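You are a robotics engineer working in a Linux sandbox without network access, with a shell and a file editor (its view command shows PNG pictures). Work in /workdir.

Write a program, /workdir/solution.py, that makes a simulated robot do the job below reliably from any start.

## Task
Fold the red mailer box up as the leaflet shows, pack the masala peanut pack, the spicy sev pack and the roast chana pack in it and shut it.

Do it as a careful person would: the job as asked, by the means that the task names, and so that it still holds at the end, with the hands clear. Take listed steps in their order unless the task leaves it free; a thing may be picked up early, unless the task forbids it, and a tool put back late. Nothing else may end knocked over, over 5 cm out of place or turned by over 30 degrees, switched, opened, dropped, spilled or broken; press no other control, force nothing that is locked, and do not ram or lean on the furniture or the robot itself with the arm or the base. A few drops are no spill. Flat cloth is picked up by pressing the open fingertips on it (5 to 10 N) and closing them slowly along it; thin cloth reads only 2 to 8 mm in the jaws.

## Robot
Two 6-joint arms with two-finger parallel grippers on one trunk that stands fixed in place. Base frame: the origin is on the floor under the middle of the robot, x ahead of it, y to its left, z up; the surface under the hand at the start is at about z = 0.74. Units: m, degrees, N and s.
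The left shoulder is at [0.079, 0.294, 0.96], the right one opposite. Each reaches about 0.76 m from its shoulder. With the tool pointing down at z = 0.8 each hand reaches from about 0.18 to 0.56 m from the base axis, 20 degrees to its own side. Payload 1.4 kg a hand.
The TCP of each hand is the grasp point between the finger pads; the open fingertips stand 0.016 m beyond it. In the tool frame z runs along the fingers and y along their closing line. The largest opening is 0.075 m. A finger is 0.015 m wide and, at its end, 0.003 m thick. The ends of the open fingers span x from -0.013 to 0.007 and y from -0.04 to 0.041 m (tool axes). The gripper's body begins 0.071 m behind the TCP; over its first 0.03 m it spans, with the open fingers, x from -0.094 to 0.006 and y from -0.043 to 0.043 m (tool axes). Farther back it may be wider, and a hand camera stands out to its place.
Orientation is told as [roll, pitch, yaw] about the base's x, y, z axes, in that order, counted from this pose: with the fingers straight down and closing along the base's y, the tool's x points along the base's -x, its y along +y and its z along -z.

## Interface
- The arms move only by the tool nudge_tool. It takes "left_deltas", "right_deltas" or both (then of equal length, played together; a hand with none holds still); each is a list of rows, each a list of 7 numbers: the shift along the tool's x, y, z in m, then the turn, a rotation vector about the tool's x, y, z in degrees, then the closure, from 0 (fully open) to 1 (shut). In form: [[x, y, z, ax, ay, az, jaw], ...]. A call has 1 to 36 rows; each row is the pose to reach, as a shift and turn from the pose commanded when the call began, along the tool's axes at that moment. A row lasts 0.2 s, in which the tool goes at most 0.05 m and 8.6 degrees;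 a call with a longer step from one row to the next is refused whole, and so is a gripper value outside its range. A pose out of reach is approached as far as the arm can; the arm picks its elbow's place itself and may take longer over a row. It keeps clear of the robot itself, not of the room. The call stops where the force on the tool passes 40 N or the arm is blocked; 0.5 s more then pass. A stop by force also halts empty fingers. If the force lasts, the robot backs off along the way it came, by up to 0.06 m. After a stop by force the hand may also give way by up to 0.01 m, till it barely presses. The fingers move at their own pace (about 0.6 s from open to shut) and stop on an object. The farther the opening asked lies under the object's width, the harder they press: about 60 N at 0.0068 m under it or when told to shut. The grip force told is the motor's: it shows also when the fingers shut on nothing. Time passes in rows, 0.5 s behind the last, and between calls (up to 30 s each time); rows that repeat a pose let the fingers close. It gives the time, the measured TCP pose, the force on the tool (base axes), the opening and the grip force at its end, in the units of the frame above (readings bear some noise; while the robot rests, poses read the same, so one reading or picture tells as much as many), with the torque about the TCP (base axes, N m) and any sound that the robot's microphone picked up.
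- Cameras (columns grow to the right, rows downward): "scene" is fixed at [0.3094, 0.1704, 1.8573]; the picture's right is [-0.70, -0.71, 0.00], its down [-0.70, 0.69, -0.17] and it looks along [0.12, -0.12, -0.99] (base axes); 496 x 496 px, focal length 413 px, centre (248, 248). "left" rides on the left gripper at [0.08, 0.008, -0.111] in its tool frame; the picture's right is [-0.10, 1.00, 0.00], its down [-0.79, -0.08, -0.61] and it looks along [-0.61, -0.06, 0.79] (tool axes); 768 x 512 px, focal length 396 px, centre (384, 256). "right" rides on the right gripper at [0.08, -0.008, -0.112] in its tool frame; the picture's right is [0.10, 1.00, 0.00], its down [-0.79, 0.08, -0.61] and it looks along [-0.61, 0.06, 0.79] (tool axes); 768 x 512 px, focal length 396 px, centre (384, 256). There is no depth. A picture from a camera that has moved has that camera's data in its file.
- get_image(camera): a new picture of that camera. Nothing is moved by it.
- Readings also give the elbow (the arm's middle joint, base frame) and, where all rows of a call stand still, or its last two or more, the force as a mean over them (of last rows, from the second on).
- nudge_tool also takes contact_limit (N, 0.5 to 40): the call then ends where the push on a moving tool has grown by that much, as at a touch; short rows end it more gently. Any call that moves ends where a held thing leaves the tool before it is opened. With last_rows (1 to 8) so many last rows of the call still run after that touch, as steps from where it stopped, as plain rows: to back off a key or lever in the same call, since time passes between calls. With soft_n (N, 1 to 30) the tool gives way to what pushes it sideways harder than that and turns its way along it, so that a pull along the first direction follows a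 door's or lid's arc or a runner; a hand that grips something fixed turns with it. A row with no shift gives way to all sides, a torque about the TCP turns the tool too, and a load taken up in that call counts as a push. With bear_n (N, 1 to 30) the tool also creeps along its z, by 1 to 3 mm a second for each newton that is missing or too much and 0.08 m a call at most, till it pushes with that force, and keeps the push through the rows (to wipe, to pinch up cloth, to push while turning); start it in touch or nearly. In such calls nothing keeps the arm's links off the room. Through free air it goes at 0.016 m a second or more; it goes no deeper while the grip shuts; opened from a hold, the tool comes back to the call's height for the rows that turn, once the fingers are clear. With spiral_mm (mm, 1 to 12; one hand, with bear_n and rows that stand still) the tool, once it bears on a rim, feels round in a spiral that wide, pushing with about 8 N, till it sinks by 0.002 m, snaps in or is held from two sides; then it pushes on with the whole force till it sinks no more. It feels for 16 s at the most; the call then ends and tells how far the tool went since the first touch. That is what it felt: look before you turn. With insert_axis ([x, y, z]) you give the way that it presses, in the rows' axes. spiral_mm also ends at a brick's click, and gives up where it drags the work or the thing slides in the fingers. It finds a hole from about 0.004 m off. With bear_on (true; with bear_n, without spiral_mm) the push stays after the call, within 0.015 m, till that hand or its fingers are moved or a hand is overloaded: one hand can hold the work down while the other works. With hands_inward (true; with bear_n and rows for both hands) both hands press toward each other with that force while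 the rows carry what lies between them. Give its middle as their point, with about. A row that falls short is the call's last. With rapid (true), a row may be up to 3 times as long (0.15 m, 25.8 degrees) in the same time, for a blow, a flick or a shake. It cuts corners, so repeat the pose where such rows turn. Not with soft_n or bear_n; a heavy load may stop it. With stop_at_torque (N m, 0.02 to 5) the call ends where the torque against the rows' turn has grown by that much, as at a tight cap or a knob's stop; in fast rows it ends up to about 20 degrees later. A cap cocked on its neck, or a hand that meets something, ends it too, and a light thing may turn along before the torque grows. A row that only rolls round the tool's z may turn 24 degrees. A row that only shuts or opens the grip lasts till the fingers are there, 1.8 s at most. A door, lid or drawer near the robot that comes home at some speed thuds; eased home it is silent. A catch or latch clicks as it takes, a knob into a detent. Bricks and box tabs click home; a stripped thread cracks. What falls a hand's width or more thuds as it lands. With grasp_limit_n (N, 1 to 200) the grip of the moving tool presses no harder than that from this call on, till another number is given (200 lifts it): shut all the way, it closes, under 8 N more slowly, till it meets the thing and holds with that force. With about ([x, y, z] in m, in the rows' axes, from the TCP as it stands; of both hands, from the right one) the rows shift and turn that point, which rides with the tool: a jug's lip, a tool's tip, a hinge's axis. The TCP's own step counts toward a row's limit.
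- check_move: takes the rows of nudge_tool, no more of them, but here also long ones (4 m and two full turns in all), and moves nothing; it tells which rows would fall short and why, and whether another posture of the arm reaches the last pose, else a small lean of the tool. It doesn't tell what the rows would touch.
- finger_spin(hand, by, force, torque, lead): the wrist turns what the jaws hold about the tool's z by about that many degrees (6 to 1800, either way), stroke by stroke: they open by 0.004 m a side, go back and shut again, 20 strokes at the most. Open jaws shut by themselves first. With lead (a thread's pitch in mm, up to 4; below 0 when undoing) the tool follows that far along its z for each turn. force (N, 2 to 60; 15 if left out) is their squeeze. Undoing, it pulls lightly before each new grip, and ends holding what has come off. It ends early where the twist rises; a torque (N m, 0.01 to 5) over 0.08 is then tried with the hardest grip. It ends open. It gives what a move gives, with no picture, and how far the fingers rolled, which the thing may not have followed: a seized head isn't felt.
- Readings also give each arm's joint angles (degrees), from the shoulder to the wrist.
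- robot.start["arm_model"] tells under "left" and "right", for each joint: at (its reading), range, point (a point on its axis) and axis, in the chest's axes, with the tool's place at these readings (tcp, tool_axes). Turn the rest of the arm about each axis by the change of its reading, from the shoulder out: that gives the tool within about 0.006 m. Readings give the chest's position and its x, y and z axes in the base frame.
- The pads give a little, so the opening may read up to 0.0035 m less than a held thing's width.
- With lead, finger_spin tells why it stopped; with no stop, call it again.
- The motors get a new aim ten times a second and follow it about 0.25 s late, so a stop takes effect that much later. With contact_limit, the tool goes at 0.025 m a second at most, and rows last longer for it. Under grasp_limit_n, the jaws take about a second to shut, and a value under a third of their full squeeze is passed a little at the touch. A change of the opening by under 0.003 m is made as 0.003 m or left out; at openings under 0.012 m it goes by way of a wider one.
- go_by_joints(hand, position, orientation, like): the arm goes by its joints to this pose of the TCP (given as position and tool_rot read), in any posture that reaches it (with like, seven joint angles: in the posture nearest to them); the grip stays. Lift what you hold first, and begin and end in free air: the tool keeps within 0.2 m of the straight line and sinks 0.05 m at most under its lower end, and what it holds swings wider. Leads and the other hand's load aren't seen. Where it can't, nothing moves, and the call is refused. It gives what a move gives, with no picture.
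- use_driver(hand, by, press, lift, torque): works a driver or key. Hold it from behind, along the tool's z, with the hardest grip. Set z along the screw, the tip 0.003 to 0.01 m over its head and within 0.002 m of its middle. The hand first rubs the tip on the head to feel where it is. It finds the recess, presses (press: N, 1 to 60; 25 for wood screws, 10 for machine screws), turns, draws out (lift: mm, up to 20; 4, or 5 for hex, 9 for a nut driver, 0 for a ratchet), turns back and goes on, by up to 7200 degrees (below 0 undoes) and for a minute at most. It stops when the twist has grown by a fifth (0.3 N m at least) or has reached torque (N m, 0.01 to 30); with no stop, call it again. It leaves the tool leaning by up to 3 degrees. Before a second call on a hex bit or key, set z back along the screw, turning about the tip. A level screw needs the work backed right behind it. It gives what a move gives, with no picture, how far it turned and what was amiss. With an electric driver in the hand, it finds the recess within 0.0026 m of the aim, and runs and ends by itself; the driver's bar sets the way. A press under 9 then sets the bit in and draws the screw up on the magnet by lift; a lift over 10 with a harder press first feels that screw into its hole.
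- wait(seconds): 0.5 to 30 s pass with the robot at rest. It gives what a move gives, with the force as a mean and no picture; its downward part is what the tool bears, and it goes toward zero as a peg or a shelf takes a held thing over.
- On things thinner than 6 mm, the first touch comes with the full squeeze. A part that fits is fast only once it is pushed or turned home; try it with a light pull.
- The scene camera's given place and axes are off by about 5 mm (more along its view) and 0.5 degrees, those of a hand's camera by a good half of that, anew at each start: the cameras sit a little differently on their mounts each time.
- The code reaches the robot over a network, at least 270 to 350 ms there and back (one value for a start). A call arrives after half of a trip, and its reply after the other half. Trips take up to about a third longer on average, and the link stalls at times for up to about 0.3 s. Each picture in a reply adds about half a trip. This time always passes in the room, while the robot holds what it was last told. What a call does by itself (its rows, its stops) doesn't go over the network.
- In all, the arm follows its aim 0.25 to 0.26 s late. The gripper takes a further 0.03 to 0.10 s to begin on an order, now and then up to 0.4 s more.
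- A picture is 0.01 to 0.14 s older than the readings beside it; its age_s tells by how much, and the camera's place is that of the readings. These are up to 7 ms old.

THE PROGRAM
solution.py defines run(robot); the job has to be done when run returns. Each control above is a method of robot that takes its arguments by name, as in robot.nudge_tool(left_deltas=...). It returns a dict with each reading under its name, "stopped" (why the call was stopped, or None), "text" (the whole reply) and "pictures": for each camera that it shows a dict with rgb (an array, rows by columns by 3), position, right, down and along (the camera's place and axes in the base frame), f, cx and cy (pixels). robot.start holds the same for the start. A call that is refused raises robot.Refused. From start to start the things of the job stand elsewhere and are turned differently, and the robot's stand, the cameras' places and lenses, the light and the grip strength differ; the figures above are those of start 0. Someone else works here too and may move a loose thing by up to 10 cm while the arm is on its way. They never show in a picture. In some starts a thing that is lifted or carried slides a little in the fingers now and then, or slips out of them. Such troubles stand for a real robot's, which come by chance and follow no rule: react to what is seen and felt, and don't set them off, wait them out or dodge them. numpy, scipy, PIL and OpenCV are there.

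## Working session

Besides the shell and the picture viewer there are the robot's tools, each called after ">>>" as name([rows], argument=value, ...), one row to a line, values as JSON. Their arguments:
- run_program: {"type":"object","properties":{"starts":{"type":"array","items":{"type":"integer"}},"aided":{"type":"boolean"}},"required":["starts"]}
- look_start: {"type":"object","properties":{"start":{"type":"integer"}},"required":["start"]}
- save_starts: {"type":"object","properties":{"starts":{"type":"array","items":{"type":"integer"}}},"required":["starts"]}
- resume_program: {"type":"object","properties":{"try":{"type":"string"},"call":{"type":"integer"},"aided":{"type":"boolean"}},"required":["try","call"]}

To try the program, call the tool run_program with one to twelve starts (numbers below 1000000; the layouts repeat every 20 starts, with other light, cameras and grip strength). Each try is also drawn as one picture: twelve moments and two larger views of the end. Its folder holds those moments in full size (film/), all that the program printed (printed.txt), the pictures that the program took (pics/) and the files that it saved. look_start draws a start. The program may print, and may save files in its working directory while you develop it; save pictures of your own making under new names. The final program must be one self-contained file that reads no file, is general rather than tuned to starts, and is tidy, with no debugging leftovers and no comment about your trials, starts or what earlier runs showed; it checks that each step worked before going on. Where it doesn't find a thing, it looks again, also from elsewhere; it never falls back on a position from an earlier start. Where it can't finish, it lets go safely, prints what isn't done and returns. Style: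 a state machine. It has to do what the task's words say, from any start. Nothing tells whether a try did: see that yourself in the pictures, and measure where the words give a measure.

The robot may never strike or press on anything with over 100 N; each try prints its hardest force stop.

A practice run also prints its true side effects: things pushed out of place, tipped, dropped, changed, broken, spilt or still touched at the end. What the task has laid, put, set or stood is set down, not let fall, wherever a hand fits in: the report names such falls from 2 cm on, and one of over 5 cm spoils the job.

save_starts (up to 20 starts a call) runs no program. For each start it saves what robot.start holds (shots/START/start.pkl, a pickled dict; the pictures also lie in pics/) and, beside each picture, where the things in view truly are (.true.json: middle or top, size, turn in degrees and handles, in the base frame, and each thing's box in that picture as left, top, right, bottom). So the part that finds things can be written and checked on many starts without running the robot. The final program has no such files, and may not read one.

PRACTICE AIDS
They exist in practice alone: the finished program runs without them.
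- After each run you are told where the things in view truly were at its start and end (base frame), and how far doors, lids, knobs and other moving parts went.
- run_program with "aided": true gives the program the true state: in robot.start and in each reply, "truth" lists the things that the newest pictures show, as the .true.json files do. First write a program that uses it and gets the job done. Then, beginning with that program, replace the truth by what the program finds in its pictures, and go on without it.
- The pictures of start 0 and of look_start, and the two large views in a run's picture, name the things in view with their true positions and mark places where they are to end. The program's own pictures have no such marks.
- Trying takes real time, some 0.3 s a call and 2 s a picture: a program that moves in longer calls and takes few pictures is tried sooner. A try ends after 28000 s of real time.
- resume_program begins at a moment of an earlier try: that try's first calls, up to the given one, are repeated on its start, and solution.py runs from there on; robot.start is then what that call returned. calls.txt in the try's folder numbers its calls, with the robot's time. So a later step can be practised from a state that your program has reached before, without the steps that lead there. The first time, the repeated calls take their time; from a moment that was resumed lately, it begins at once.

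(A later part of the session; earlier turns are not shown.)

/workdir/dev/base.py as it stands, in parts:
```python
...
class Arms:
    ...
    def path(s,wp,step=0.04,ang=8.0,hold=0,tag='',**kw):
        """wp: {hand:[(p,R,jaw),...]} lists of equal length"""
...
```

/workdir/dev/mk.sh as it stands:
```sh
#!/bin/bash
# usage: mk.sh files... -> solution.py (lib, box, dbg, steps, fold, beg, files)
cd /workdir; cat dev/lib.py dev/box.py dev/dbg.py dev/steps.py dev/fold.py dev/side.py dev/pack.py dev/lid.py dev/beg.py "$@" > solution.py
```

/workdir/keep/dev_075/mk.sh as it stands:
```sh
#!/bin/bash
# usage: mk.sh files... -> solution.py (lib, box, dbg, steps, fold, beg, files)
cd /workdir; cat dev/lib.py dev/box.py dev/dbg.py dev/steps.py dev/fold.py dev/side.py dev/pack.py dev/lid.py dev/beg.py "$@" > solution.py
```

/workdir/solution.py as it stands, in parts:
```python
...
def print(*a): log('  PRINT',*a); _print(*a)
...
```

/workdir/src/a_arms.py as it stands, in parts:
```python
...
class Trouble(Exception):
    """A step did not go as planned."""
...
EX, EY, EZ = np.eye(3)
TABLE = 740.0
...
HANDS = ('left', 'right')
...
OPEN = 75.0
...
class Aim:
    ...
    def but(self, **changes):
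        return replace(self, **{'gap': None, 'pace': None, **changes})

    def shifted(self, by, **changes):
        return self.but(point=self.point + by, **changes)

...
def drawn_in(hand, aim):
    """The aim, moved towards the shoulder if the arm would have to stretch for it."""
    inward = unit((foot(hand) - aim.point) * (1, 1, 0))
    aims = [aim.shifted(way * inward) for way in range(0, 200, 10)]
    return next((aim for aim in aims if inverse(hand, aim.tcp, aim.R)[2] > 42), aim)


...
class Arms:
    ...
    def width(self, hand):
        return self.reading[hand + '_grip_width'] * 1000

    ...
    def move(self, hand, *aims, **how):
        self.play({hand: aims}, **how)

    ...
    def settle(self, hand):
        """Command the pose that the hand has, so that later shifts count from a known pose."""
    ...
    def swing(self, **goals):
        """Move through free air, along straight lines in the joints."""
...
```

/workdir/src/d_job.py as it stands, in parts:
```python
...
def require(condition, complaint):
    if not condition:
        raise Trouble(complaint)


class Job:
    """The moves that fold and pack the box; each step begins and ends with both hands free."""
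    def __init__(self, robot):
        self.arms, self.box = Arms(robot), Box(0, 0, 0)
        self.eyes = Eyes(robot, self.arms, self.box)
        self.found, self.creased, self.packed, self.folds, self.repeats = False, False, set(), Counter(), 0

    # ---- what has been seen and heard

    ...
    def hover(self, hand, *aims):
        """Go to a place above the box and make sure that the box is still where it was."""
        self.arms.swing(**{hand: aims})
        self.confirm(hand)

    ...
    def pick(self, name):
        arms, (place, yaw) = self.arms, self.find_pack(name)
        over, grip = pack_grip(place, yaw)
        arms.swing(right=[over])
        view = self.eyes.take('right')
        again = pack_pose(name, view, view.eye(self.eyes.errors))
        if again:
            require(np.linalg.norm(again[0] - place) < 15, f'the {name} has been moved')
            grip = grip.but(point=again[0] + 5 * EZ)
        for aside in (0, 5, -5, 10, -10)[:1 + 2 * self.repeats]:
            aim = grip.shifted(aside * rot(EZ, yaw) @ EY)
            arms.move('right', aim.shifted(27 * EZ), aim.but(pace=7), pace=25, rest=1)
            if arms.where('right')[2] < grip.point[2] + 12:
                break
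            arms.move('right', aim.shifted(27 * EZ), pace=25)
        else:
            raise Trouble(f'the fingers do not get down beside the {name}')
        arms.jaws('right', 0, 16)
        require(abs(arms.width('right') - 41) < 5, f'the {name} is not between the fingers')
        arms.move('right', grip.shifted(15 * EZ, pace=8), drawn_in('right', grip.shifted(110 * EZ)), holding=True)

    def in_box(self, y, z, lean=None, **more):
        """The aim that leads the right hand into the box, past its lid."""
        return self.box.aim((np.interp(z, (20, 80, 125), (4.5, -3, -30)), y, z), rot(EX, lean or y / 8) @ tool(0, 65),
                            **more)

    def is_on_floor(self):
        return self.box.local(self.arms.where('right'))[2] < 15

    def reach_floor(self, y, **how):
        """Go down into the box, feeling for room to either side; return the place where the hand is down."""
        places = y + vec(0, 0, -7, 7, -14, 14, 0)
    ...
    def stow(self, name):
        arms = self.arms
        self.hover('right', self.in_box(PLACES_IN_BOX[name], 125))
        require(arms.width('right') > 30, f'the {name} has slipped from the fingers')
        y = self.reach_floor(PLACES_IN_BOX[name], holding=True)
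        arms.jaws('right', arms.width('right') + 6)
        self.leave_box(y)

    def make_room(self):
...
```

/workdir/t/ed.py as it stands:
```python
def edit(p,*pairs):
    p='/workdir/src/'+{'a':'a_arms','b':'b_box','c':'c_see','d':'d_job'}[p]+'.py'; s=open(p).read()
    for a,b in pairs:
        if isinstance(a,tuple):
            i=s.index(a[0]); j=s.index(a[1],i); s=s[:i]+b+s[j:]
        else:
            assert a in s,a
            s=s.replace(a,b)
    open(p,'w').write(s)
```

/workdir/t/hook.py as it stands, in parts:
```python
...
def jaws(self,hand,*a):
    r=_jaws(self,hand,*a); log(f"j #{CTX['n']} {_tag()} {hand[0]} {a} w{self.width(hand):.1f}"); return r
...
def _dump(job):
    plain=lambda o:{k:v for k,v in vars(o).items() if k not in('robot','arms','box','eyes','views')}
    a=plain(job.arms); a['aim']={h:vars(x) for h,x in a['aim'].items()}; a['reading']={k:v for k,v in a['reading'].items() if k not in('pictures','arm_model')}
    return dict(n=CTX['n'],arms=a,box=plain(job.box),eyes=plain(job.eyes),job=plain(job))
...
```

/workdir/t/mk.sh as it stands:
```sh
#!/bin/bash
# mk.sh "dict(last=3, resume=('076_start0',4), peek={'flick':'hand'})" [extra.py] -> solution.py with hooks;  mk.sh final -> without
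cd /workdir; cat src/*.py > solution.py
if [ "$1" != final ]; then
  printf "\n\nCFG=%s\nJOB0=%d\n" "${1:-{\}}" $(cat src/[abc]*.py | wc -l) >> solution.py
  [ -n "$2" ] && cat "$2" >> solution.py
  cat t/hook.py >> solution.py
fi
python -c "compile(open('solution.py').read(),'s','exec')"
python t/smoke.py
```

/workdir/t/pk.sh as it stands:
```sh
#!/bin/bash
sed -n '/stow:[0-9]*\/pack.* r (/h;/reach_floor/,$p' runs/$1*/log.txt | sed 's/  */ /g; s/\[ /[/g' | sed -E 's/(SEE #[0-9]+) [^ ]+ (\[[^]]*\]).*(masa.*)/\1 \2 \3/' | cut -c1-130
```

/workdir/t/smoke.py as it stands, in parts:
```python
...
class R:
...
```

```bash
cd /workdir; sed -n 186,228p src/d_job.py; sed -n 288,532p src/d_job.py
```

```text
    # ---- finding the box and bringing it where it is needed

    def find_blank(self):
        self.park()
        for camera in ('scene', *HANDS):
            try:
                return self.eyes.find_blank(camera)
            except Trouble:
                continue
        raise Trouble('no camera shows the flat box')

    def survey(self):
        """Look at the blank from all round, which shows how each arm and its camera are off."""
        self.find_blank()
        for hand in HANDS:
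            views = []
            for view in SURVEY[hand]:
                aim = gaze(self.box.origin, *view)
                if leeway(hand, aim) > 2:
                    self.arms.swing(**{hand: [aim]})
                    self.eyes.look(hand, slip=8)
                    views.append(self.eyes.views[hand])
            require(views, f'the box is beyond the reach of the {hand} hand')
            self.eyes.find_fingers(views)
            self.park(hand)
        self.found = True

    def shove(self, poses):
        """Slide and turn the flat blank through these poses under two pressing fingertips."""
        box = self.box
        poses = np.vstack([box.pose] + [np.linspace(a, b, 2 + int(np.linalg.norm((b - a) * (1, 1, 2)) / 20))[1:]
                                        for a, b in zip([box.pose] + poses, poses)])
        grip = rot(EZ, -(box.pose[2] + poses[-1, 2]) / 2) @ vec(0, 105, 0)
        tracks = {hand: np.array([Box(*pose).world(SIDE[hand] * grip + CARD * EZ) for pose in poses])
                  for hand in HANDS}
        self.press(12, True, **{hand: Aim(track[0], steep(hand, track)) for hand, track in tracks.items()})
        self.arms.play({hand: [self.arms.aim[hand].shifted((p - track[0]), push=12 * (0.5 * unit(way) - EZ))
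                               for p, way in zip(track, np.gradient(track, axis=0))]
                        for hand, track in tracks.items()}, pace=60)
        self.lift(*HANDS)
        box.place(*poses[-1])
        self.eyes.look('scene', 'left', slip=20)

        require(self.is_at(pose, 40), 'the box does not go where it is needed')

    # ---- front and back wall

    def round_wall(self, hand, angle, radius, push=0, lean=52, gap=0):
        """The aim that has the fingertip behind the hand's wall when that stands at an angle."""
        out = SIDE[hand] * EX
        along, normal = out * cosd(angle) + EZ * sind(angle), EZ * cosd(angle) - out * sind(angle)
        return self.box.aim(HALF_X * out + (0, 20, CARD / 2) + radius * along - 4 * normal, scoop(hand, lean),
                            push * normal, at=lower_pad(hand) if gap else TIP, gap=gap)

    def wall_angle(self, hand):
        """The angle of the hand's wall, from where the fingertip behind it is."""
        x, _, z = self.box.local(self.arms.where(hand)) * (SIDE[hand], 1, 1) - (HALF_X, 0, CARD / 2)
        return (heading((x, z)) + np.degrees(4 / max(np.hypot(x, z), 10))) % 360

    def drive(self, hand, first, last, aim, push):
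        """Sweep a wall up to an angle, pushing harder for as long as the finger lags; return the push."""
        for _ in range(4):
            angles = np.linspace(first, last, int(abs(last - first) / 12) + 2)[1:]
            self.arms.move(hand, *[aim(angle, push) for angle in angles], pace=18)
            first = self.wall_angle(hand)
            if last - first < 5 or push >= 12:
                break
            push = min(12, push + 0.16 * (last - first))
        return push

    def overfold(self, hand, first, push, forces, goal, radius):
        """Fold a wall so far over the base that it springs back to upright."""
        def aim(angle, push, radius=52):
            return self.round_wall(hand, angle, radius, push, np.interp(angle, (90, 150), (52, 30)))

        self.drive(hand, first, 126, aim, push)
        for force in forces:
            self.arms.move(hand, aim(min(self.wall_angle(hand) + 5, 160), force, radius), pace=10)
            if self.wall_angle(hand) > goal + 6 * self.repeats:
                break
        self.arms.move(hand, aim(140, 0), aim(115, 0), self.round_wall(hand, 80, 60),
                       self.round_wall(hand, 50, 110), pace=20)

    def feel_table(self, point, R):
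        """Touch the table with the left hand's lower pad, and return the height that it reads there."""
        def aim(z, **more):
            return self.box.aim(point + z * EZ, R, at=lower_pad('left'), **more)

        self.arms.swing(left=[aim(45, gap=OPEN)])
        self.arms.move('left', aim(12), aim(-4, push=-EZ, pace=4), pace=15, rest=1)
        return self.box.local(self.arms.where('left'))[2] * EZ

    def tuck_edge(self, angles=()):
        R, t = self.box.panel('tuck', angles)
        return R @ vec(289, 20, 0) + t

    def flick(self):
        """Lift the tuck flap's edge by friction on one corner of a pad, so far that it stays up a little."""
        arms, box, pad, edge = self.arms, self.box, lower_pad('left'), self.tuck_edge()
        level = self.feel_table(edge * (1, 1, 0) + 14 * EX, scoop('left', 10, 24, 13))
        arms.move('left', box.aim(edge * (1, 1, 0) + level, scoop('left', 10, 24, 13), (-8, 0, -1.5), at=pad), pace=7)
        beside, aims = box.local(arms.where('left')) - edge, []
        for back, lid, tuck, lift in ((3, 5, 3, 1), (5, 11, 6, 1.6), (6, 19, 8, 2.2), (6, 27, 8, 2.5)):
            angles = {'back': back, 'lid': lid, 'tuck': tuck}
            R = scoop('left', 10 + 0.3 * (back + lid + tuck), 24, 13)
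            push = box.panel('tuck', angles)[0] @ (-8, 0, lift)
            aims.append(box.aim(self.tuck_edge(angles) + beside, R, push, at=pad))
        self.eyes.expect({'back': 0}, 1)
        self.eyes.expect({'lid': 6, 'tuck': 0}, 5)
        if beside[0] > -14:
            arms.move('left', *aims)
        here = box.local(arms.where('left'))
        arms.move('left', box.aim(here, scoop('left', 25), at=pad),
                  box.aim((330, 20, max(0.7 * here[2], 30)), scoop('left', 35), at=pad))
        self.eyes.look('scene', 'left')

    def raise_lid(self, first, last, radius):
        """With the lower finger under the tuck flap, swing the lid and the back wall up."""
        self.arms.move('left', *[self.round_wall('left', angle, np.interp(angle, (15, 50), radius), 1.2, 55, OPEN)
                                 for angle in np.linspace(first, last, int((last - first) / 12) + 1)], pace=25)

    def prop_lid(self):
        """Bend the back crease so that the lid stands off the table."""
        arms, box = self.arms, self.box
        self.press(23, True, right=box.aim((-30, 20, CARD), scoop('right', 30, 15)))
        for _ in range(4):
            if self.tuck_edge()[2] < 7:
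                self.flick()
        require(self.tuck_edge()[2] > 5, 'the tuck flap does not come off the table')
        level = self.feel_table(vec(309, 20, 0), scoop('left', 57))
        level += np.clip(self.tuck_edge()[2] / 2 - 3, 0.5, 10) * EZ
        arms.move('left', *[box.aim(vec(x, 20, 0) + level, scoop('left', 57), at=lower_pad('left'))
                            for x in (309, 260)], pace=8)
        self.eyes.expect({'back': 14, 'lid': 9}, 7)
        self.raise_lid(8, 58 + 4 * self.repeats, (200, 200))
        arms.move('left', *[self.round_wall('left', angle, radius, gap=OPEN)
                            for angle, radius in ((35, 205), (20, 220), (20, 255), (35, 275))])
        self.lift('right')

    def scoop_front(self):
        """Tip the blank over its propped back wall, get under the front wall and raise it."""
        arms, box = self.arms, self.box

        def aim(angle, radius, push=0):
            return self.round_wall('right', angle, radius, push, gap=OPEN)

        spot, R = box.panel('back')[0] @ vec(45, 20, 0) + HALF_X * EX, scoop('left', 5, 15)
        self.hover('left', box.aim(spot + 90 * EZ, R, gap=0))
        arms.move('left', box.aim(spot + 12 * EZ, R), box.aim((*spot[:2], 4), R, -5 * EZ, pace=6))
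        arms.swing(right=[aim(25, 130)])
        arms.move('right', aim(11, 82), aim(16, 45), pace=20)
        self.lift('left', by=60)
        self.press(24, left=box.aim((20, 10, CARD), scoop('left', 36, 15)))
        self.eyes.expect({'front': 86, 'left front ear': -25, 'right front ear': -25})
        push = self.drive('right', 16, 72, lambda angle, push: aim(angle, 48, push * min(1, angle / 30)), 6)
        arms.move('right', aim(45, 50), aim(24, 70), aim(24, 95))
        return push

    def fold_front(self):
        arms, box = self.arms, self.box
        if self.is_folded(front=25):
            push = 5.5
            self.press(24, True, left=box.aim((20, 10, CARD), scoop('left', 36, 15)))
            self.eyes.expect({'front': 86, 'left front ear': -25, 'right front ear': -25})
            arms.swing(right=[self.round_wall('right', 25, 130)])
        else:
            push = self.scoop_front() - 1
        arms.move('right', self.round_wall('right', 24, 95, lean=48), self.round_wall('right', 22, 58, lean=50))
        self.overfold('right', 25, push, (10, 13, 16, 19, 22, 25), 154, 52)
        self.lift('left', by=90)

    def fold_back(self):
        """Fold the back wall, while the right hand holds the base down and leans out of the lid's way."""
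        arms, box, eyes, angle = self.arms, self.box, self.eyes, self.box.angles['back']

        def leaning(lean, force):
            return upright.but(R=box.R @ scoop('right', lean, 22), push=-force * EZ)

        arms.swing(left=[self.round_wall('left', min(angle, 40), 275, gap=OPEN)])
        self.hover('right', box.aim((-100, 20, 150), scoop('right', 20, 22), gap=0),
                   box.aim((-18, 0, 95), scoop('right', 4, 22)))
        self.press(22, right=box.aim((-18, 0, CARD), scoop('right', 0, 22)))
        upright = arms.aim['right']
        eyes.expect({'front': 66, 'left front ear': -15, 'right front ear': -15}, 10)
        arms.move('right', leaning(32, 22))
        eyes.look('scene', 'left')
        eyes.expect({'back': 85, 'lid': -35, 'left back ear': -38, 'right back ear': -38})
        eyes.expect({'front': 70, 'left front ear': -16, 'right front ear': -16}, 10)
        if angle < 50:
            slope = max(15, angle + 0.6 * box.angles['lid'])
            arms.move('left', *[self.round_wall('left', slope - 10, radius, 0, 55, OPEN) for radius in (245, 172)])
            self.raise_lid(slope, 110, (172, 184))
            arms.move('left', *[self.round_wall('left', *at, gap=OPEN) for at in ((85, 190), (55, 200), (42, 245))])
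        arms.move('left', *[self.round_wall('left', *at, lean=57) for at in ((38, 245), (30, 130), (42, 58))])
        self.overfold('left', 50, 6.5, (14, 19, 23, 26, 29, 32, 34), 163, 59)
        self.folds['back'] += 1
        arms.move('right', leaning(32, 15), leaning(40, 15), pace=15, rest=2)
        arms.move('right', leaning(0, 12), bend=5)
        self.lift('right', by=100)
        arms.swing(left=[box.aim((260, 20, 130), scoop('left', 45))])

    # ---- ears and side walls

    def hold_front(self, angle):
        """Pinch the front wall with the right hand, set it to an angle and lean on it."""
        def aim(height, **more):
            wall = rot(EY, angle - 90)
            return self.box.aim(vec(-HALF_X, -55, CARD / 2) + wall @ (height * EZ), wall @ tool(90, 56), **more)

        self.hover('right', aim(120, gap=52))
        self.arms.move('right', aim(80), aim(32), pace=20)
        self.pinch('right', 30)
        self.lean('right', 15)
        self.eyes.expect({'front': angle}, min(4, self.eyes.doubt['front'] + 1))

    def fold_ear(self, hand, wall):
        """Fold an ear so far in that it springs back to lie along the side."""
        s, end, name = SIDE[hand], 1 if wall == 'back' else -1, f'{hand} {wall} ear'

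        def aim(angle, push=0, radius=40, up=0):
            along, normal = vec(-end * sind(angle), s * cosd(angle), 0), vec(-end * cosd(angle), -s * sind(angle), 0)
            if wall == 'back':
                R = tool(-s * np.interp(angle, (-60, 20), (88, 65)), np.interp(angle, (20, 60, 155), (32, 40, 43)),
                         s * np.interp(angle, (10, 75), (-75, 0)))  # rolled at first, to pass under the wing
            else:
                R = tool(-s * np.interp(angle, (-45, 60, 155), (74, 92, 105)), 42)
            return self.box.aim(vec(end * HALF_X, s * 89.8, 22 + up) + radius * along - 4 * normal, R,
                                push * normal, gap=0)

        for push in vec(2.4, 3, 3.6) + 0.4 * self.repeats:
            first = min(self.box.angles[name], 0) - (40 if wall == 'back' else 28)
            start, outward = aim(first, 0, 50), self.box.R @ (s * EY)
            self.eyes.expect({name: 85}, 10)
            self.arms.swing(**{hand: [start.shifted(55 * outward + 40 * EZ, gap=0)]})
            self.arms.move(hand, start.shifted(40 * outward + 8 * EZ), start, pace=25)
            self.arms.move(hand, *[aim(angle, push) for angle in np.linspace(first + 25, 156, 13)], pace=18)
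            self.arms.move(hand, aim(130), aim(100), aim(75, 0, 45), aim(60, 0, 95, 25), pace=22)
            self.arms.swing(**{hand: [self.box.aim((0, s * 210, 75), tool(-s * 85, 60), gap=OPEN)]})
            if self.eyes.look('scene', hand) < 12 and self.box.angles[name] > 70:
                return
        raise Trouble(f'the {name} does not stay in')

    def straighten_walls(self):
        """Nudge the back wall and tilt the held front wall upright, or the side won't close over their ears."""
        arms, box = self.arms, self.box

        def aim(x, y, z=36, push=0):
            return box.aim((x, y, z), tool(-82, 34, -75), -push * EX, gap=0)

        arms.swing(left=[aim(40, 190, 70), aim(90, 150, 45)])
        arms.move('left', aim(85, 76), aim(60, 76, push=3), pace=20, rest=1)
        arms.move('left', aim(80, 76), aim(85, 150, 45), aim(40, 190, 70), pace=20)
        arms.move('right', arms.aim['right'].turned(box.world((-HALF_X, 0, CARD / 2)), rot(box.R @ EY, 5)))

    def raise_side(self, hand):
        """Tip the held box, get under the flat side, raise it and bend its inner wall over the ears."""
        arms, box, s, holder = self.arms, self.box, SIDE[hand], OTHER[hand]

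        def under(outer, top, inner, push, lean, gap):
            R, t = box.panel(f'{hand} inner', {f'{hand} outer': outer, f'{hand} top': top, f'{hand} inner': inner})
            return box.aim(R @ vec(0, s * 210, -5) + t, leaning_out(hand, lean), push * R[:, 2],
                           at=(0, -s * gap / 2, 16), gap=gap)

        level, low = arms.here(holder), leaning_out(hand, 52)
        arms.swing(**{hand: [box.aim((20, s * 275, 70), low, gap=0)]})
        tipped = level.turned(box.world((0, -s * HALF_Y, 0)), rot(box.R @ EX, s * 13))
        arms.move(holder, level, tipped.shifted(3 * EZ), pace=15)
        arms.move(hand, box.aim((0, s * 255, 31), low), box.aim((0, s * 205, 28), low), pace=20)
        arms.move(holder, level, level.but(push=-15 * EZ), pace=15)
        arms.move(hand, *[under(a, 8, 8, 1.6, np.interp(a, (30, 90), (52, 15)), np.interp(a, (55, 90), (0, OPEN)))
                          for a in np.linspace(25, 90, 6)], pace=20)
        arms.move(hand, *[under(90, top, 13, 2.5, lean, OPEN) for top, lean in ((25, 8), (45, 3), (65, 0))], pace=15)
        arms.move(hand, self.astride(hand, 43, 68, 75, 90, 2.5), self.astride(hand, 44, 52, 72, 110, 2.5), pace=8)

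    def raise_side_again(self, hand):
        """Push a side that has sprung half open upright with the outer finger, and set the other on its inner wall."""
        s, first = SIDE[hand], np.clip(self.box.angles[f'{hand} outer'] - 20, 15, 60)

        def behind(angle, radius=57, push=0):
            along, normal = vec(0, s * cosd(angle), sind(angle)), vec(0, -s * sind(angle), cosd(angle))
            return self.box.aim(vec(8, s * HALF_Y, CARD / 2) + radius * along - 2 * normal,
                                leaning_out(hand, np.interp(angle, (35, 90), (54, 12))), push * normal,
                                at=(0, s * OPEN / 2, 16), gap=OPEN)

        self.arms.swing(**{hand: [behind(first, 140)]})
        self.arms.move(hand, behind(first), *[behind(angle, push=2) for angle in np.linspace(first + 15, 90, 5)],
                       pace=15)
        self.arms.move(hand, self.astride(hand, 42, 66, 54, 110), self.astride(hand, 44, 52, 54, 110, 2.5), pace=8)
```

```bash
cd /workdir; python - <<'E'
import sys; sys.path.insert(0,'t')
from ed import edit
edit('d',("""        self.found, self.creased, self.packed, self.folds, self.repeats = False, False, set(), Counter(), 0
""","""        self.found, self.creased, self.packed, self.folds, self.repeats = False, False, set(), Counter(), 0
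        self.taken_at = None
"""),
("""        for hand in HANDS:
            arms.settle(hand)
            arms.jaws(hand, min(OPEN""","""        if self.taken_at and arms.width('right') > 30:
            self.put_back()
        self.taken_at = None
        for hand in HANDS:
            arms.settle(hand)
            arms.jaws(hand, min(OPEN"""),
("""        require(abs(arms.width('right') - 41) < 5, f'the {name} is not between the fingers')
        arms.move('right', grip.shifted(15 * EZ, pace=8), drawn_in('right', grip.shifted(110 * EZ)), holding=True)
""","""        require(abs(arms.width('right') - 41) < 5, f'the {name} is not between the fingers')
        self.taken_at = grip
        arms.move('right', grip.shifted(15 * EZ, pace=8), drawn_in('right', grip.shifted(110 * EZ)), holding=True)

    def put_back(self):
        \"\"\"Lower the pack in the fingers to where it was taken, so that it need not be dropped.\"\"\"
        arms, grip, self.taken_at = self.arms, self.taken_at, None
        arms.settle('right')
        here = arms.here('right')
        arms.move('right', here.shifted(min(0, here.point[2] - TABLE - 125) * here.R[:, 2]), pace=20)
        arms.swing(right=[drawn_in('right', grip.shifted(110 * EZ))])
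        arms.move('right', grip.shifted(20 * EZ), grip.but(pace=7), pace=25, rest=1)
"""),
("""        arms.jaws('right', arms.width('right') + 6)
""","""        arms.jaws('right', arms.width('right') + 6)
        self.taken_at = None
"""))
E
cat > /tmp/x1.py <<'E'
_stow=Job.stow
_cnt=[0]
def stow2(self,name):
    _cnt[0]+=1
    if _cnt[0]==1:
        self.hover('right', self.in_box(0, 125)); raise Trouble('test at hover')
    if _cnt[0]==2:
        self.hover('right', self.in_box(0, 125)); self.arms.move('right',self.in_box(0,80),self.in_box(0,45)); raise Trouble('test in box')
    _stow(self,name)
Job.stow=stow2
E
t/mk.sh "dict(packs=1,resume=('119_start79',14),set='self.taken_at=None',peek={'put_back':'scene','back_off':'scene'})" /tmp/x1.py; grep -n "job=plain(job)" t/hook.py | head -2
```

```text
Trouble while trying to pack the roast chana pack: the box is not to be made out
smoke ok
72:    return dict(n=CTX['n'],arms=a,box=plain(job.box),eyes=plain(job.eyes),job=plain(job))
```

>>> resume_program(try="119_start79", call=391, aided=true)

```text
start 79: the program crashed; ended at 787 s after 19 calls; force stops 0; side effects: gift chana is still touched; picture: runs/124_start79/film.png
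truly, at the start (base frame, m): red mailer box middle [0.428, 0.128, 0.741], turned -90.0 degrees; masala peanut pack middle [0.35, -0.177, 0.757], turned -89.0 degrees; red mailer box inside top [0.432, 0.128, 0.743], turned -90.0 degrees; spicy sev pack middle [0.426, -0.171, 0.757], turned -86.0 degrees; roast chana pack middle [0.502, -0.166, 0.757], turned -83.0 degrees; red mailer box front wall middle [0.339, 0.128, 0.741], turned to 0.0 degrees (shut 90.0, open 0.0); red mailer box right front ear middle [0.34, 0.013, 0.741], turned to -0.0 degrees (shut 90.0, open 0.0); red mailer box right outer wall middle [0.428, 0.002, 0.741], turned to -0.0 degrees (shut 90.0, open 0.0); red mailer box left front ear middle [0.341, 0.243, 0.741], turned to -0.0 degrees (shut 90.0, open 0.0); red mailer box right wall top middle [0.428, -0.034, 0.741], turned to 0.0 degrees (shut 90.0, open 0.0); red mailer box left outer wall middle [0.429, 0.254, 0.741], turned to -0.0 degrees (shut 90.0, open 0.0); red mailer box right inner wall middle [0.427, -0.069, 0.741], turned to 0.0 degrees (shut 90.0, open 0.0); red mailer box back wall middle [0.517, 0.127, 0.741], turned to -0.0 degrees (shut 90.0, open 0.0); red mailer box right back ear middle [0.515, 0.012, 0.741], turned to 0.0 degrees (shut 90.0, open 0.0); red mailer box left wall top middle [0.429, 0.29, 0.741], turned to 0.0 degrees (shut 90.0, open 0.0); red mailer box left back ear middle [0.516, 0.242, 0.741], turned to 0.0 degrees (shut 90.0, open 0.0)
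truly, at the end (base frame, m): red mailer box middle [0.394, 0.057, 0.741], turned -67.0 degrees; masala peanut pack middle [0.372, 0.104, 0.752], turned -162.0 degrees; red mailer box inside top [0.398, 0.059, 0.743], turned -67.0 degrees; spicy sev pack middle [0.408, 0.011, 0.752], turned -156.0 degrees; roast chana pack middle [0.365, 0.047, 0.866], turned -157.0 degrees; red mailer box front wall middle [0.342, 0.035, 0.774], turned to 89.5 degrees (shut 90.0, open 0.0); red mailer box left wall top middle [0.359, 0.14, 0.807], turned to 82.4 degrees (shut 90.0, open 0.0); red mailer box right wall top middle [0.43, -0.026, 0.807], turned to 80.3 degrees (shut 90.0, open 0.0); red mailer box lid middle [0.478, 0.093, 0.85], turned to -38.0 degrees (shut 90.0, open 0.0); red mailer box left front ear middle [0.33, 0.127, 0.773], turned to 89.5 degrees (shut 90.0, open 0.0); red mailer box left inner wall middle [0.36, 0.137, 0.775], turned to 96.9 degrees (shut 90.0, open 0.0); red mailer box left lid wing middle [0.428, 0.161, 0.865], turned to 90.0 degrees (shut 90.0, open 0.0); red mailer box right front ear middle [0.401, -0.038, 0.773], turned to 89.5 degrees (shut 90.0, open 0.0); red mailer box back wall middle [0.446, 0.079, 0.774], turned to 89.9 degrees (shut 90.0, open 0.0); red mailer box right lid wing middle [0.492, 0.011, 0.865], turned to 93.9 degrees (shut 90.0, open 0.0); red mailer box right inner wall middle [0.428, -0.022, 0.776], turned to 99.0 degrees (shut 90.0, open 0.0)
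truly, parts that move: red mailer box front wall turns from 90 (shut) to 0 (open) degrees: 0 at the start, 0 to 89.5 on the way, 89.5 at the end; red mailer box right front ear turns from 90 (shut) to 0 (open) degrees: -0 at the start, -0 to 89.5 on the way, 89.5 at the end; red mailer box right outer wall turns from 90 (shut) to 0 (open) degrees: -0 at the start, -0 to 89.6 on the way, 89.6 at the end; red mailer box left front ear turns from 90 (shut) to 0 (open) degrees: -0 at the start, -0 to 89.5 on the way, 89.5 at the end; red mailer box right wall top turns from 90 (shut) to 0 (open) degrees: 0 at the start, 0 to 80.3 on the way, 80.3 at the end; red mailer box left outer wall turns from 90 (shut) to 0 (open) degrees: -0 at the start, -0 to 89.6 on the way, 89.6 at the end; red mailer box right inner wall turns from 90 (shut) to 0 (open) degrees: 0 at the start, 0 to 99 on the way, 99 at the end; red mailer box back wall turns from 90 (shut) to 0 (open) degrees: -0 at the start, -0 to 89.9 on the way, 89.9 at the end
Trouble while trying to pack the roast chana pack: test at hover
Traceback (most recent call last):
  File "solution.py", line 1990, in run
    try: _run(Counted(robot)); log('END')
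         ~~~~^^^^^^^^^^^^^^^^
  File "solution.py", line 1871, in run
    job.bring_box(state.pose)
    ~~~~~~~~~~~~~^^^^^^^^^^^^
  File "solution.py", line 1981, in bring
    _pickle.dump(_dump(job),open(f"state{k if k>=0 else 99}{'_%d'%seen[k] if seen[k] else ''}.pkl",'wb')); seen[k]+=1
    ~~~~~~~~~~~~^^^^^^^^^^^^^^^^^^^^^^^^^^^^^^^^^^^^^^^^^^^^^^^^^^^^^^^^^^^^^^^^^^^^^^^^^^^^^^^^^^^^^^^^^
_pickle.PicklingError: Can't pickle <class '<run_path>.Aim'>: import of module '<run_path>' failed
```

```bash
cd /workdir; t/pk.sh 124 | grep "==\|PRINT\|put_back\|back_off\|SEE\|pick\|Error\|Trace" | head -70
```

```text
s #401 find_pack:737/pick:745 r at[15 -242 24] e[2 4 2] w75
s #403 pick:747/pack:837 r at[-10 -284 94] e[0 1 -3] w64
m #405 pick:755/pack:837 r at[14 -251 11] e[0 -1 2] w64
j #406 pick:761/pack:837 r (0, 16) w41.0
m #407 pick:764/pack:837 r at[10 -249 114] e[-4 1 -5] w41
 PRINT Trouble while trying to pack the roast chana pack: test at hover
== 99 back off #410 t786 real30
Traceback (most recent call last):
_pickle.PicklingError: Can't pickle <class '<run_path>.Aim'>: import of module '<run_path>' failed
```

```bash
cd /workdir; sed -i "s/if k not in('robot','arms','box','eyes','views')/if k not in('robot','arms','box','eyes','views','taken_at')/" t/hook.py; t/mk.sh "dict(packs=1,resume=('119_start79',14),peek={'put_back':'scene','back_off':'scene'})" /tmp/x1.py
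```

```text
Trouble while trying to pack the roast chana pack: the box is not to be made out
smoke ok
```

>>> resume_program(try="119_start79", call=391, aided=true)

```text
start 79: the program ran to its end; ended at 1017 s after 154 calls; force stops 0; side effects: none; picture: runs/125_start79/film.png
truly, at the start (base frame, m): red mailer box middle [0.428, 0.128, 0.741], turned -90.0 degrees; masala peanut pack middle [0.35, -0.177, 0.757], turned -89.0 degrees; red mailer box inside top [0.432, 0.128, 0.743], turned -90.0 degrees; spicy sev pack middle [0.426, -0.171, 0.757], turned -86.0 degrees; roast chana pack middle [0.502, -0.166, 0.757], turned -83.0 degrees; red mailer box front wall middle [0.339, 0.128, 0.741], turned to 0.0 degrees (shut 90.0, open 0.0); red mailer box right front ear middle [0.34, 0.013, 0.741], turned to -0.0 degrees (shut 90.0, open 0.0); red mailer box right outer wall middle [0.428, 0.002, 0.741], turned to -0.0 degrees (shut 90.0, open 0.0); red mailer box left front ear middle [0.341, 0.243, 0.741], turned to -0.0 degrees (shut 90.0, open 0.0); red mailer box right wall top middle [0.428, -0.034, 0.741], turned to 0.0 degrees (shut 90.0, open 0.0); red mailer box left outer wall middle [0.429, 0.254, 0.741], turned to -0.0 degrees (shut 90.0, open 0.0); red mailer box right inner wall middle [0.427, -0.069, 0.741], turned to 0.0 degrees (shut 90.0, open 0.0); red mailer box back wall middle [0.517, 0.127, 0.741], turned to -0.0 degrees (shut 90.0, open 0.0); red mailer box right back ear middle [0.515, 0.012, 0.741], turned to 0.0 degrees (shut 90.0, open 0.0); red mailer box left wall top middle [0.429, 0.29, 0.741], turned to 0.0 degrees (shut 90.0, open 0.0); red mailer box left back ear middle [0.516, 0.242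, 0.741], turned to 0.0 degrees (shut 90.0, open 0.0)
truly, at the end (base frame, m): red mailer box middle [0.394, 0.06, 0.741], turned -67.0 degrees; pack tray middle [0.426, -0.171, 0.747], turned -86.0 degrees; red mailer box right wall top middle [0.43, -0.023, 0.807], turned to 81.8 degrees (shut 90.0, open 0.0); red mailer box right outer wall middle [0.431, -0.026, 0.774], turned to 89.6 degrees (shut 90.0, open 0.0); red mailer box right inner wall middle [0.428, -0.02, 0.775], turned to 97.5 degrees (shut 90.0, open 0.0); red mailer box front wall middle [0.342, 0.037, 0.774], turned to 89.2 degrees (shut 90.0, open 0.0); red mailer box tuck flap middle [0.345, 0.039, 0.773], turned to 88.4 degrees (shut 90.0, open 0.0); red mailer box lid middle [0.394, 0.06, 0.804], turned to 91.2 degrees (shut 90.0, open 0.0); red mailer box left wall top middle [0.359, 0.143, 0.807], turned to 82.7 degrees (shut 90.0, open 0.0); red mailer box left outer wall middle [0.358, 0.146, 0.774], turned to 89.6 degrees (shut 90.0, open 0.0); red mailer box left inner wall middle [0.36, 0.139, 0.775], turned to 96.6 degrees (shut 90.0, open 0.0); red mailer box left lid wing middle [0.363, 0.136, 0.78], turned to 90.0 degrees (shut 90.0, open 0.0); red mailer box back wall middle [0.446, 0.082, 0.774], turned to 91.1 degrees (shut 90.0, open 0.0)
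truly, parts that move: red mailer box front wall turns from 90 (shut) to 0 (open) degrees: 0 at the start, 0 to 91.2 on the way, 89.2 at the end; red mailer box right front ear turns from 90 (shut) to 0 (open) degrees: -0 at the start, -0 to 89.5 on the way, 89.5 at the end; red mailer box right outer wall turns from 90 (shut) to 0 (open) degrees: -0 at the start, -0 to 90.4 on the way, 89.6 at the end; red mailer box left front ear turns from 90 (shut) to 0 (open) degrees: -0 at the start, -0 to 89.5 on the way, 89.5 at the end; red mailer box right wall top turns from 90 (shut) to 0 (open) degrees: 0 at the start, 0 to 81.8 on the way, 81.8 at the end; red mailer box left outer wall turns from 90 (shut) to 0 (open) degrees: -0 at the start, -0 to 89.6 on the way, 89.6 at the end; red mailer box right inner wall turns from 90 (shut) to 0 (open) degrees: 0 at the start, 0 to 99 on the way, 97.5 at the end; red mailer box back wall turns from 90 (shut) to 0 (open) degrees: -0 at the start, -0 to 91.2 on the way, 91.1 at the end
Trouble while trying to pack the roast chana pack: test at hover
Trouble while trying to pack the roast chana pack: test in box
The box is folded, packed and shut.
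```

```bash
cd /workdir; t/pk.sh 125 | grep "==\|PRINT\|put_back\|back_off\|SEE\|pick:7[56]\|Error\|Trace" | head -70
```

```text
m #405 pick:755/pack:837 r at[16 -250 12] e[1 -1 4] w64
j #406 pick:761/pack:837 r (0, 16) w41.0
m #407 pick:764/pack:837 r at[12 -249 114] e[-3 1 -5] w41
 PRINT Trouble while trying to pack the roast chana pack: test at hover
== 99 back off #410 t787 real30
m #412 put_back:771/back_off:176 r at[-34 0 120] e[0 0 -4] w41
 SEE #413 [395. 56. 23. 0.] masa[0 53 12]-2 spic[-5 -47 12]3 roas[-35 3 125]0
s #414 put_back:772/back_off:176 r at[13 -253 117] e[-1 -2 -1] w41
m #415 put_back:773/back_off:176 r at[16 -252 12] e[2 -2 3] w41
 SEE #416 [395. 56. 23. 0.] masa[0 53 12]-2 spic[-5 -47 12]3 roas[16 -249 18]-16
j #418 back_off:180 l (75.0,) w75.1
j #420 back_off:180 r (51.0,) w51.0
m #421 back_off:186 r at[-2 -272 194] e[-3 0 -6] w51
 SEE #422 [395. 56. 23. 0.] masa[0 53 12]-2 spic[-5 -47 12]3 roas[16 -249 17]-16
L #426 inspect:134/back_off:188 slr 0.89 [396 59 24] d[1.3 2.9 1. ] lid-39 tuck70 Lw91 Rw96~6 Rt86(80)
== 14 pack the roast chana pack #426 t808 real54
m #442 pick:755/pack:837 r at[20 -256 13] e[2 -3 5] w64
j #443 pick:761/pack:837 r (0, 16) w41.0
m #444 pick:764/pack:837 r at[16 -255 111] e[-2 -2 -8] w41
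 PRINT Trouble while trying to pack the roast chana pack: test in box
== 99 back off #448 t848 real86
m #450 put_back:771/back_off:176 r at[-34 2 112] e[-2 1 -6] w41
 SEE #451 [395. 56. 23. 0.] masa[0 53 12]-2 spic[-5 -47 12]3 roas[-34 4 116]0
s #452 put_back:772/back_off:176 r at[16 -253 120] e[-2 0 1] w41
m #453 put_back:773/back_off:176 r at[20 -254 11] e[1 -1 2] w41
 SEE #454 [395. 56. 23. 0.] masa[0 53 12]-2 spic[-5 -47 12]3 roas[20 -248 18]-15
j #456 back_off:180 l (75.0,) w75.1
j #458 back_off:180 r (51.0,) w51.0
m #459 back_off:186 r at[-5 -271 194] e[0 0 -6] w51
 SEE #460 [395. 56. 23. 0.] masa[0 53 12]-2 spic[-5 -47 12]3 roas[20 -248 17]-15
L #464 inspect:134/back_off:188 slr 0.90 [396 59 24] d[1.2 2.8 1. ] lid-39 tuck70 Lw92 Rw95~6 Rt86(80)
== 14 pack the roast chana pack #464 t868 real110
m #480 pick:755/pack:837 r at[23 -253 12] e[1 0 3] w64
j #481 pick:761/pack:837 r (0, 16) w41.0
m #482 pick:764/pack:837 r at[19 -252 112] e[-2 0 -6] w41
== 15 shut the lid #503 t939 real175
 PRINT The box is folded, packed and shut.
```

```bash
cd /workdir; t/mk.sh final; cp -r src keep/src_126; cp solution.py keep/final_126.py; awk 'length>120{print FILENAME": "FNR": "length}' solution.py; wc -l solution.py; python - <<'E'
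import ast,re
s=open('/workdir/solution.py').read(); t=ast.parse(s)
names=set()
for n in ast.walk(t):
    if isinstance(n,(ast.FunctionDef,ast.ClassDef)): names.add(n.name)
for n in t.body:
    if isinstance(n,ast.Assign):
        for x in ast.walk(n.targets[0]):
            if isinstance(x,ast.Name): names.add(x.id)
    if isinstance(n,(ast.Import,ast.ImportFrom)): names|={a.asname or a.name for a in n.names}
print('unused',[n for n in names if len(re.findall(r'\b'+n+r'\b',s))<2])
for f in ast.walk(t):
    if isinstance(f,ast.FunctionDef):
        st={x.id for x in ast.walk(f) if isinstance(x,ast.Name) and isinstance(x.ctx,ast.Store)}|{a.arg for a in f.args.args}
        ld={x.id for x in ast.walk(f) if isinstance(x,ast.Name) and isinstance(x.ctx,ast.Load)}
        if st-ld-{'_','self'}: print(f.name,st-ld)
print(re.findall(r'.*(?:open\(|truth|pickle|time\.).*',s))
print([l.strip() for l in s.split('\n') if '#' in l and not l.strip().startswith('# --')])
E
```

```text
smoke ok
1882 solution.py
unused ['__post_init__']
['    """Improve a vector by random steps in one or two of its numbers at a time."""', '    def reopen(self):']
['JOINT_STIFFNESS = vec(80, 80, 80, 10, 10, 10) * 1000  # N mm per radian', "# What a look estimates, as parts of one vector: each camera's seat on its mount (shift and turn),", "# each arm's joint offsets, their play at that moment, the pose of the box and its creases.", "joints[5] += 70 * SIDE[hand] * axes[4]  # the wrist's motor", 'cuts = k[RIM_CUT[k]]  # a brown cut edge close in front of a point would be taken for it', '# The merit of a fit counts the red pixels that it covers and the edge points that it meets or misses.', "tip = back / 2 * (4 < back < 45)  # the lid's weight may tip the box onto its back wall", '# The colour of each pack,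 as a measure that is higher on it than on tray, table, box and the others.', '# Where the box is put so that the arms reach what they fold: x, y and yaw.', "# Views of the flat blank from which an arm's errors show best: azimuth, slope, roll and distance.", '# The way of the lid down: its angle, that of the tuck flap, and how far along and off the flap the finger is.', "# The flap is bent only once the lid's crease resists enough for the lid not to run ahead.", 's * np.interp(angle, (10, 75), (-75, 0)))  # rolled at first, to pass under the wing', '# A state has the pose that the box is brought to first, what is then done, and the test that it is done.']
```

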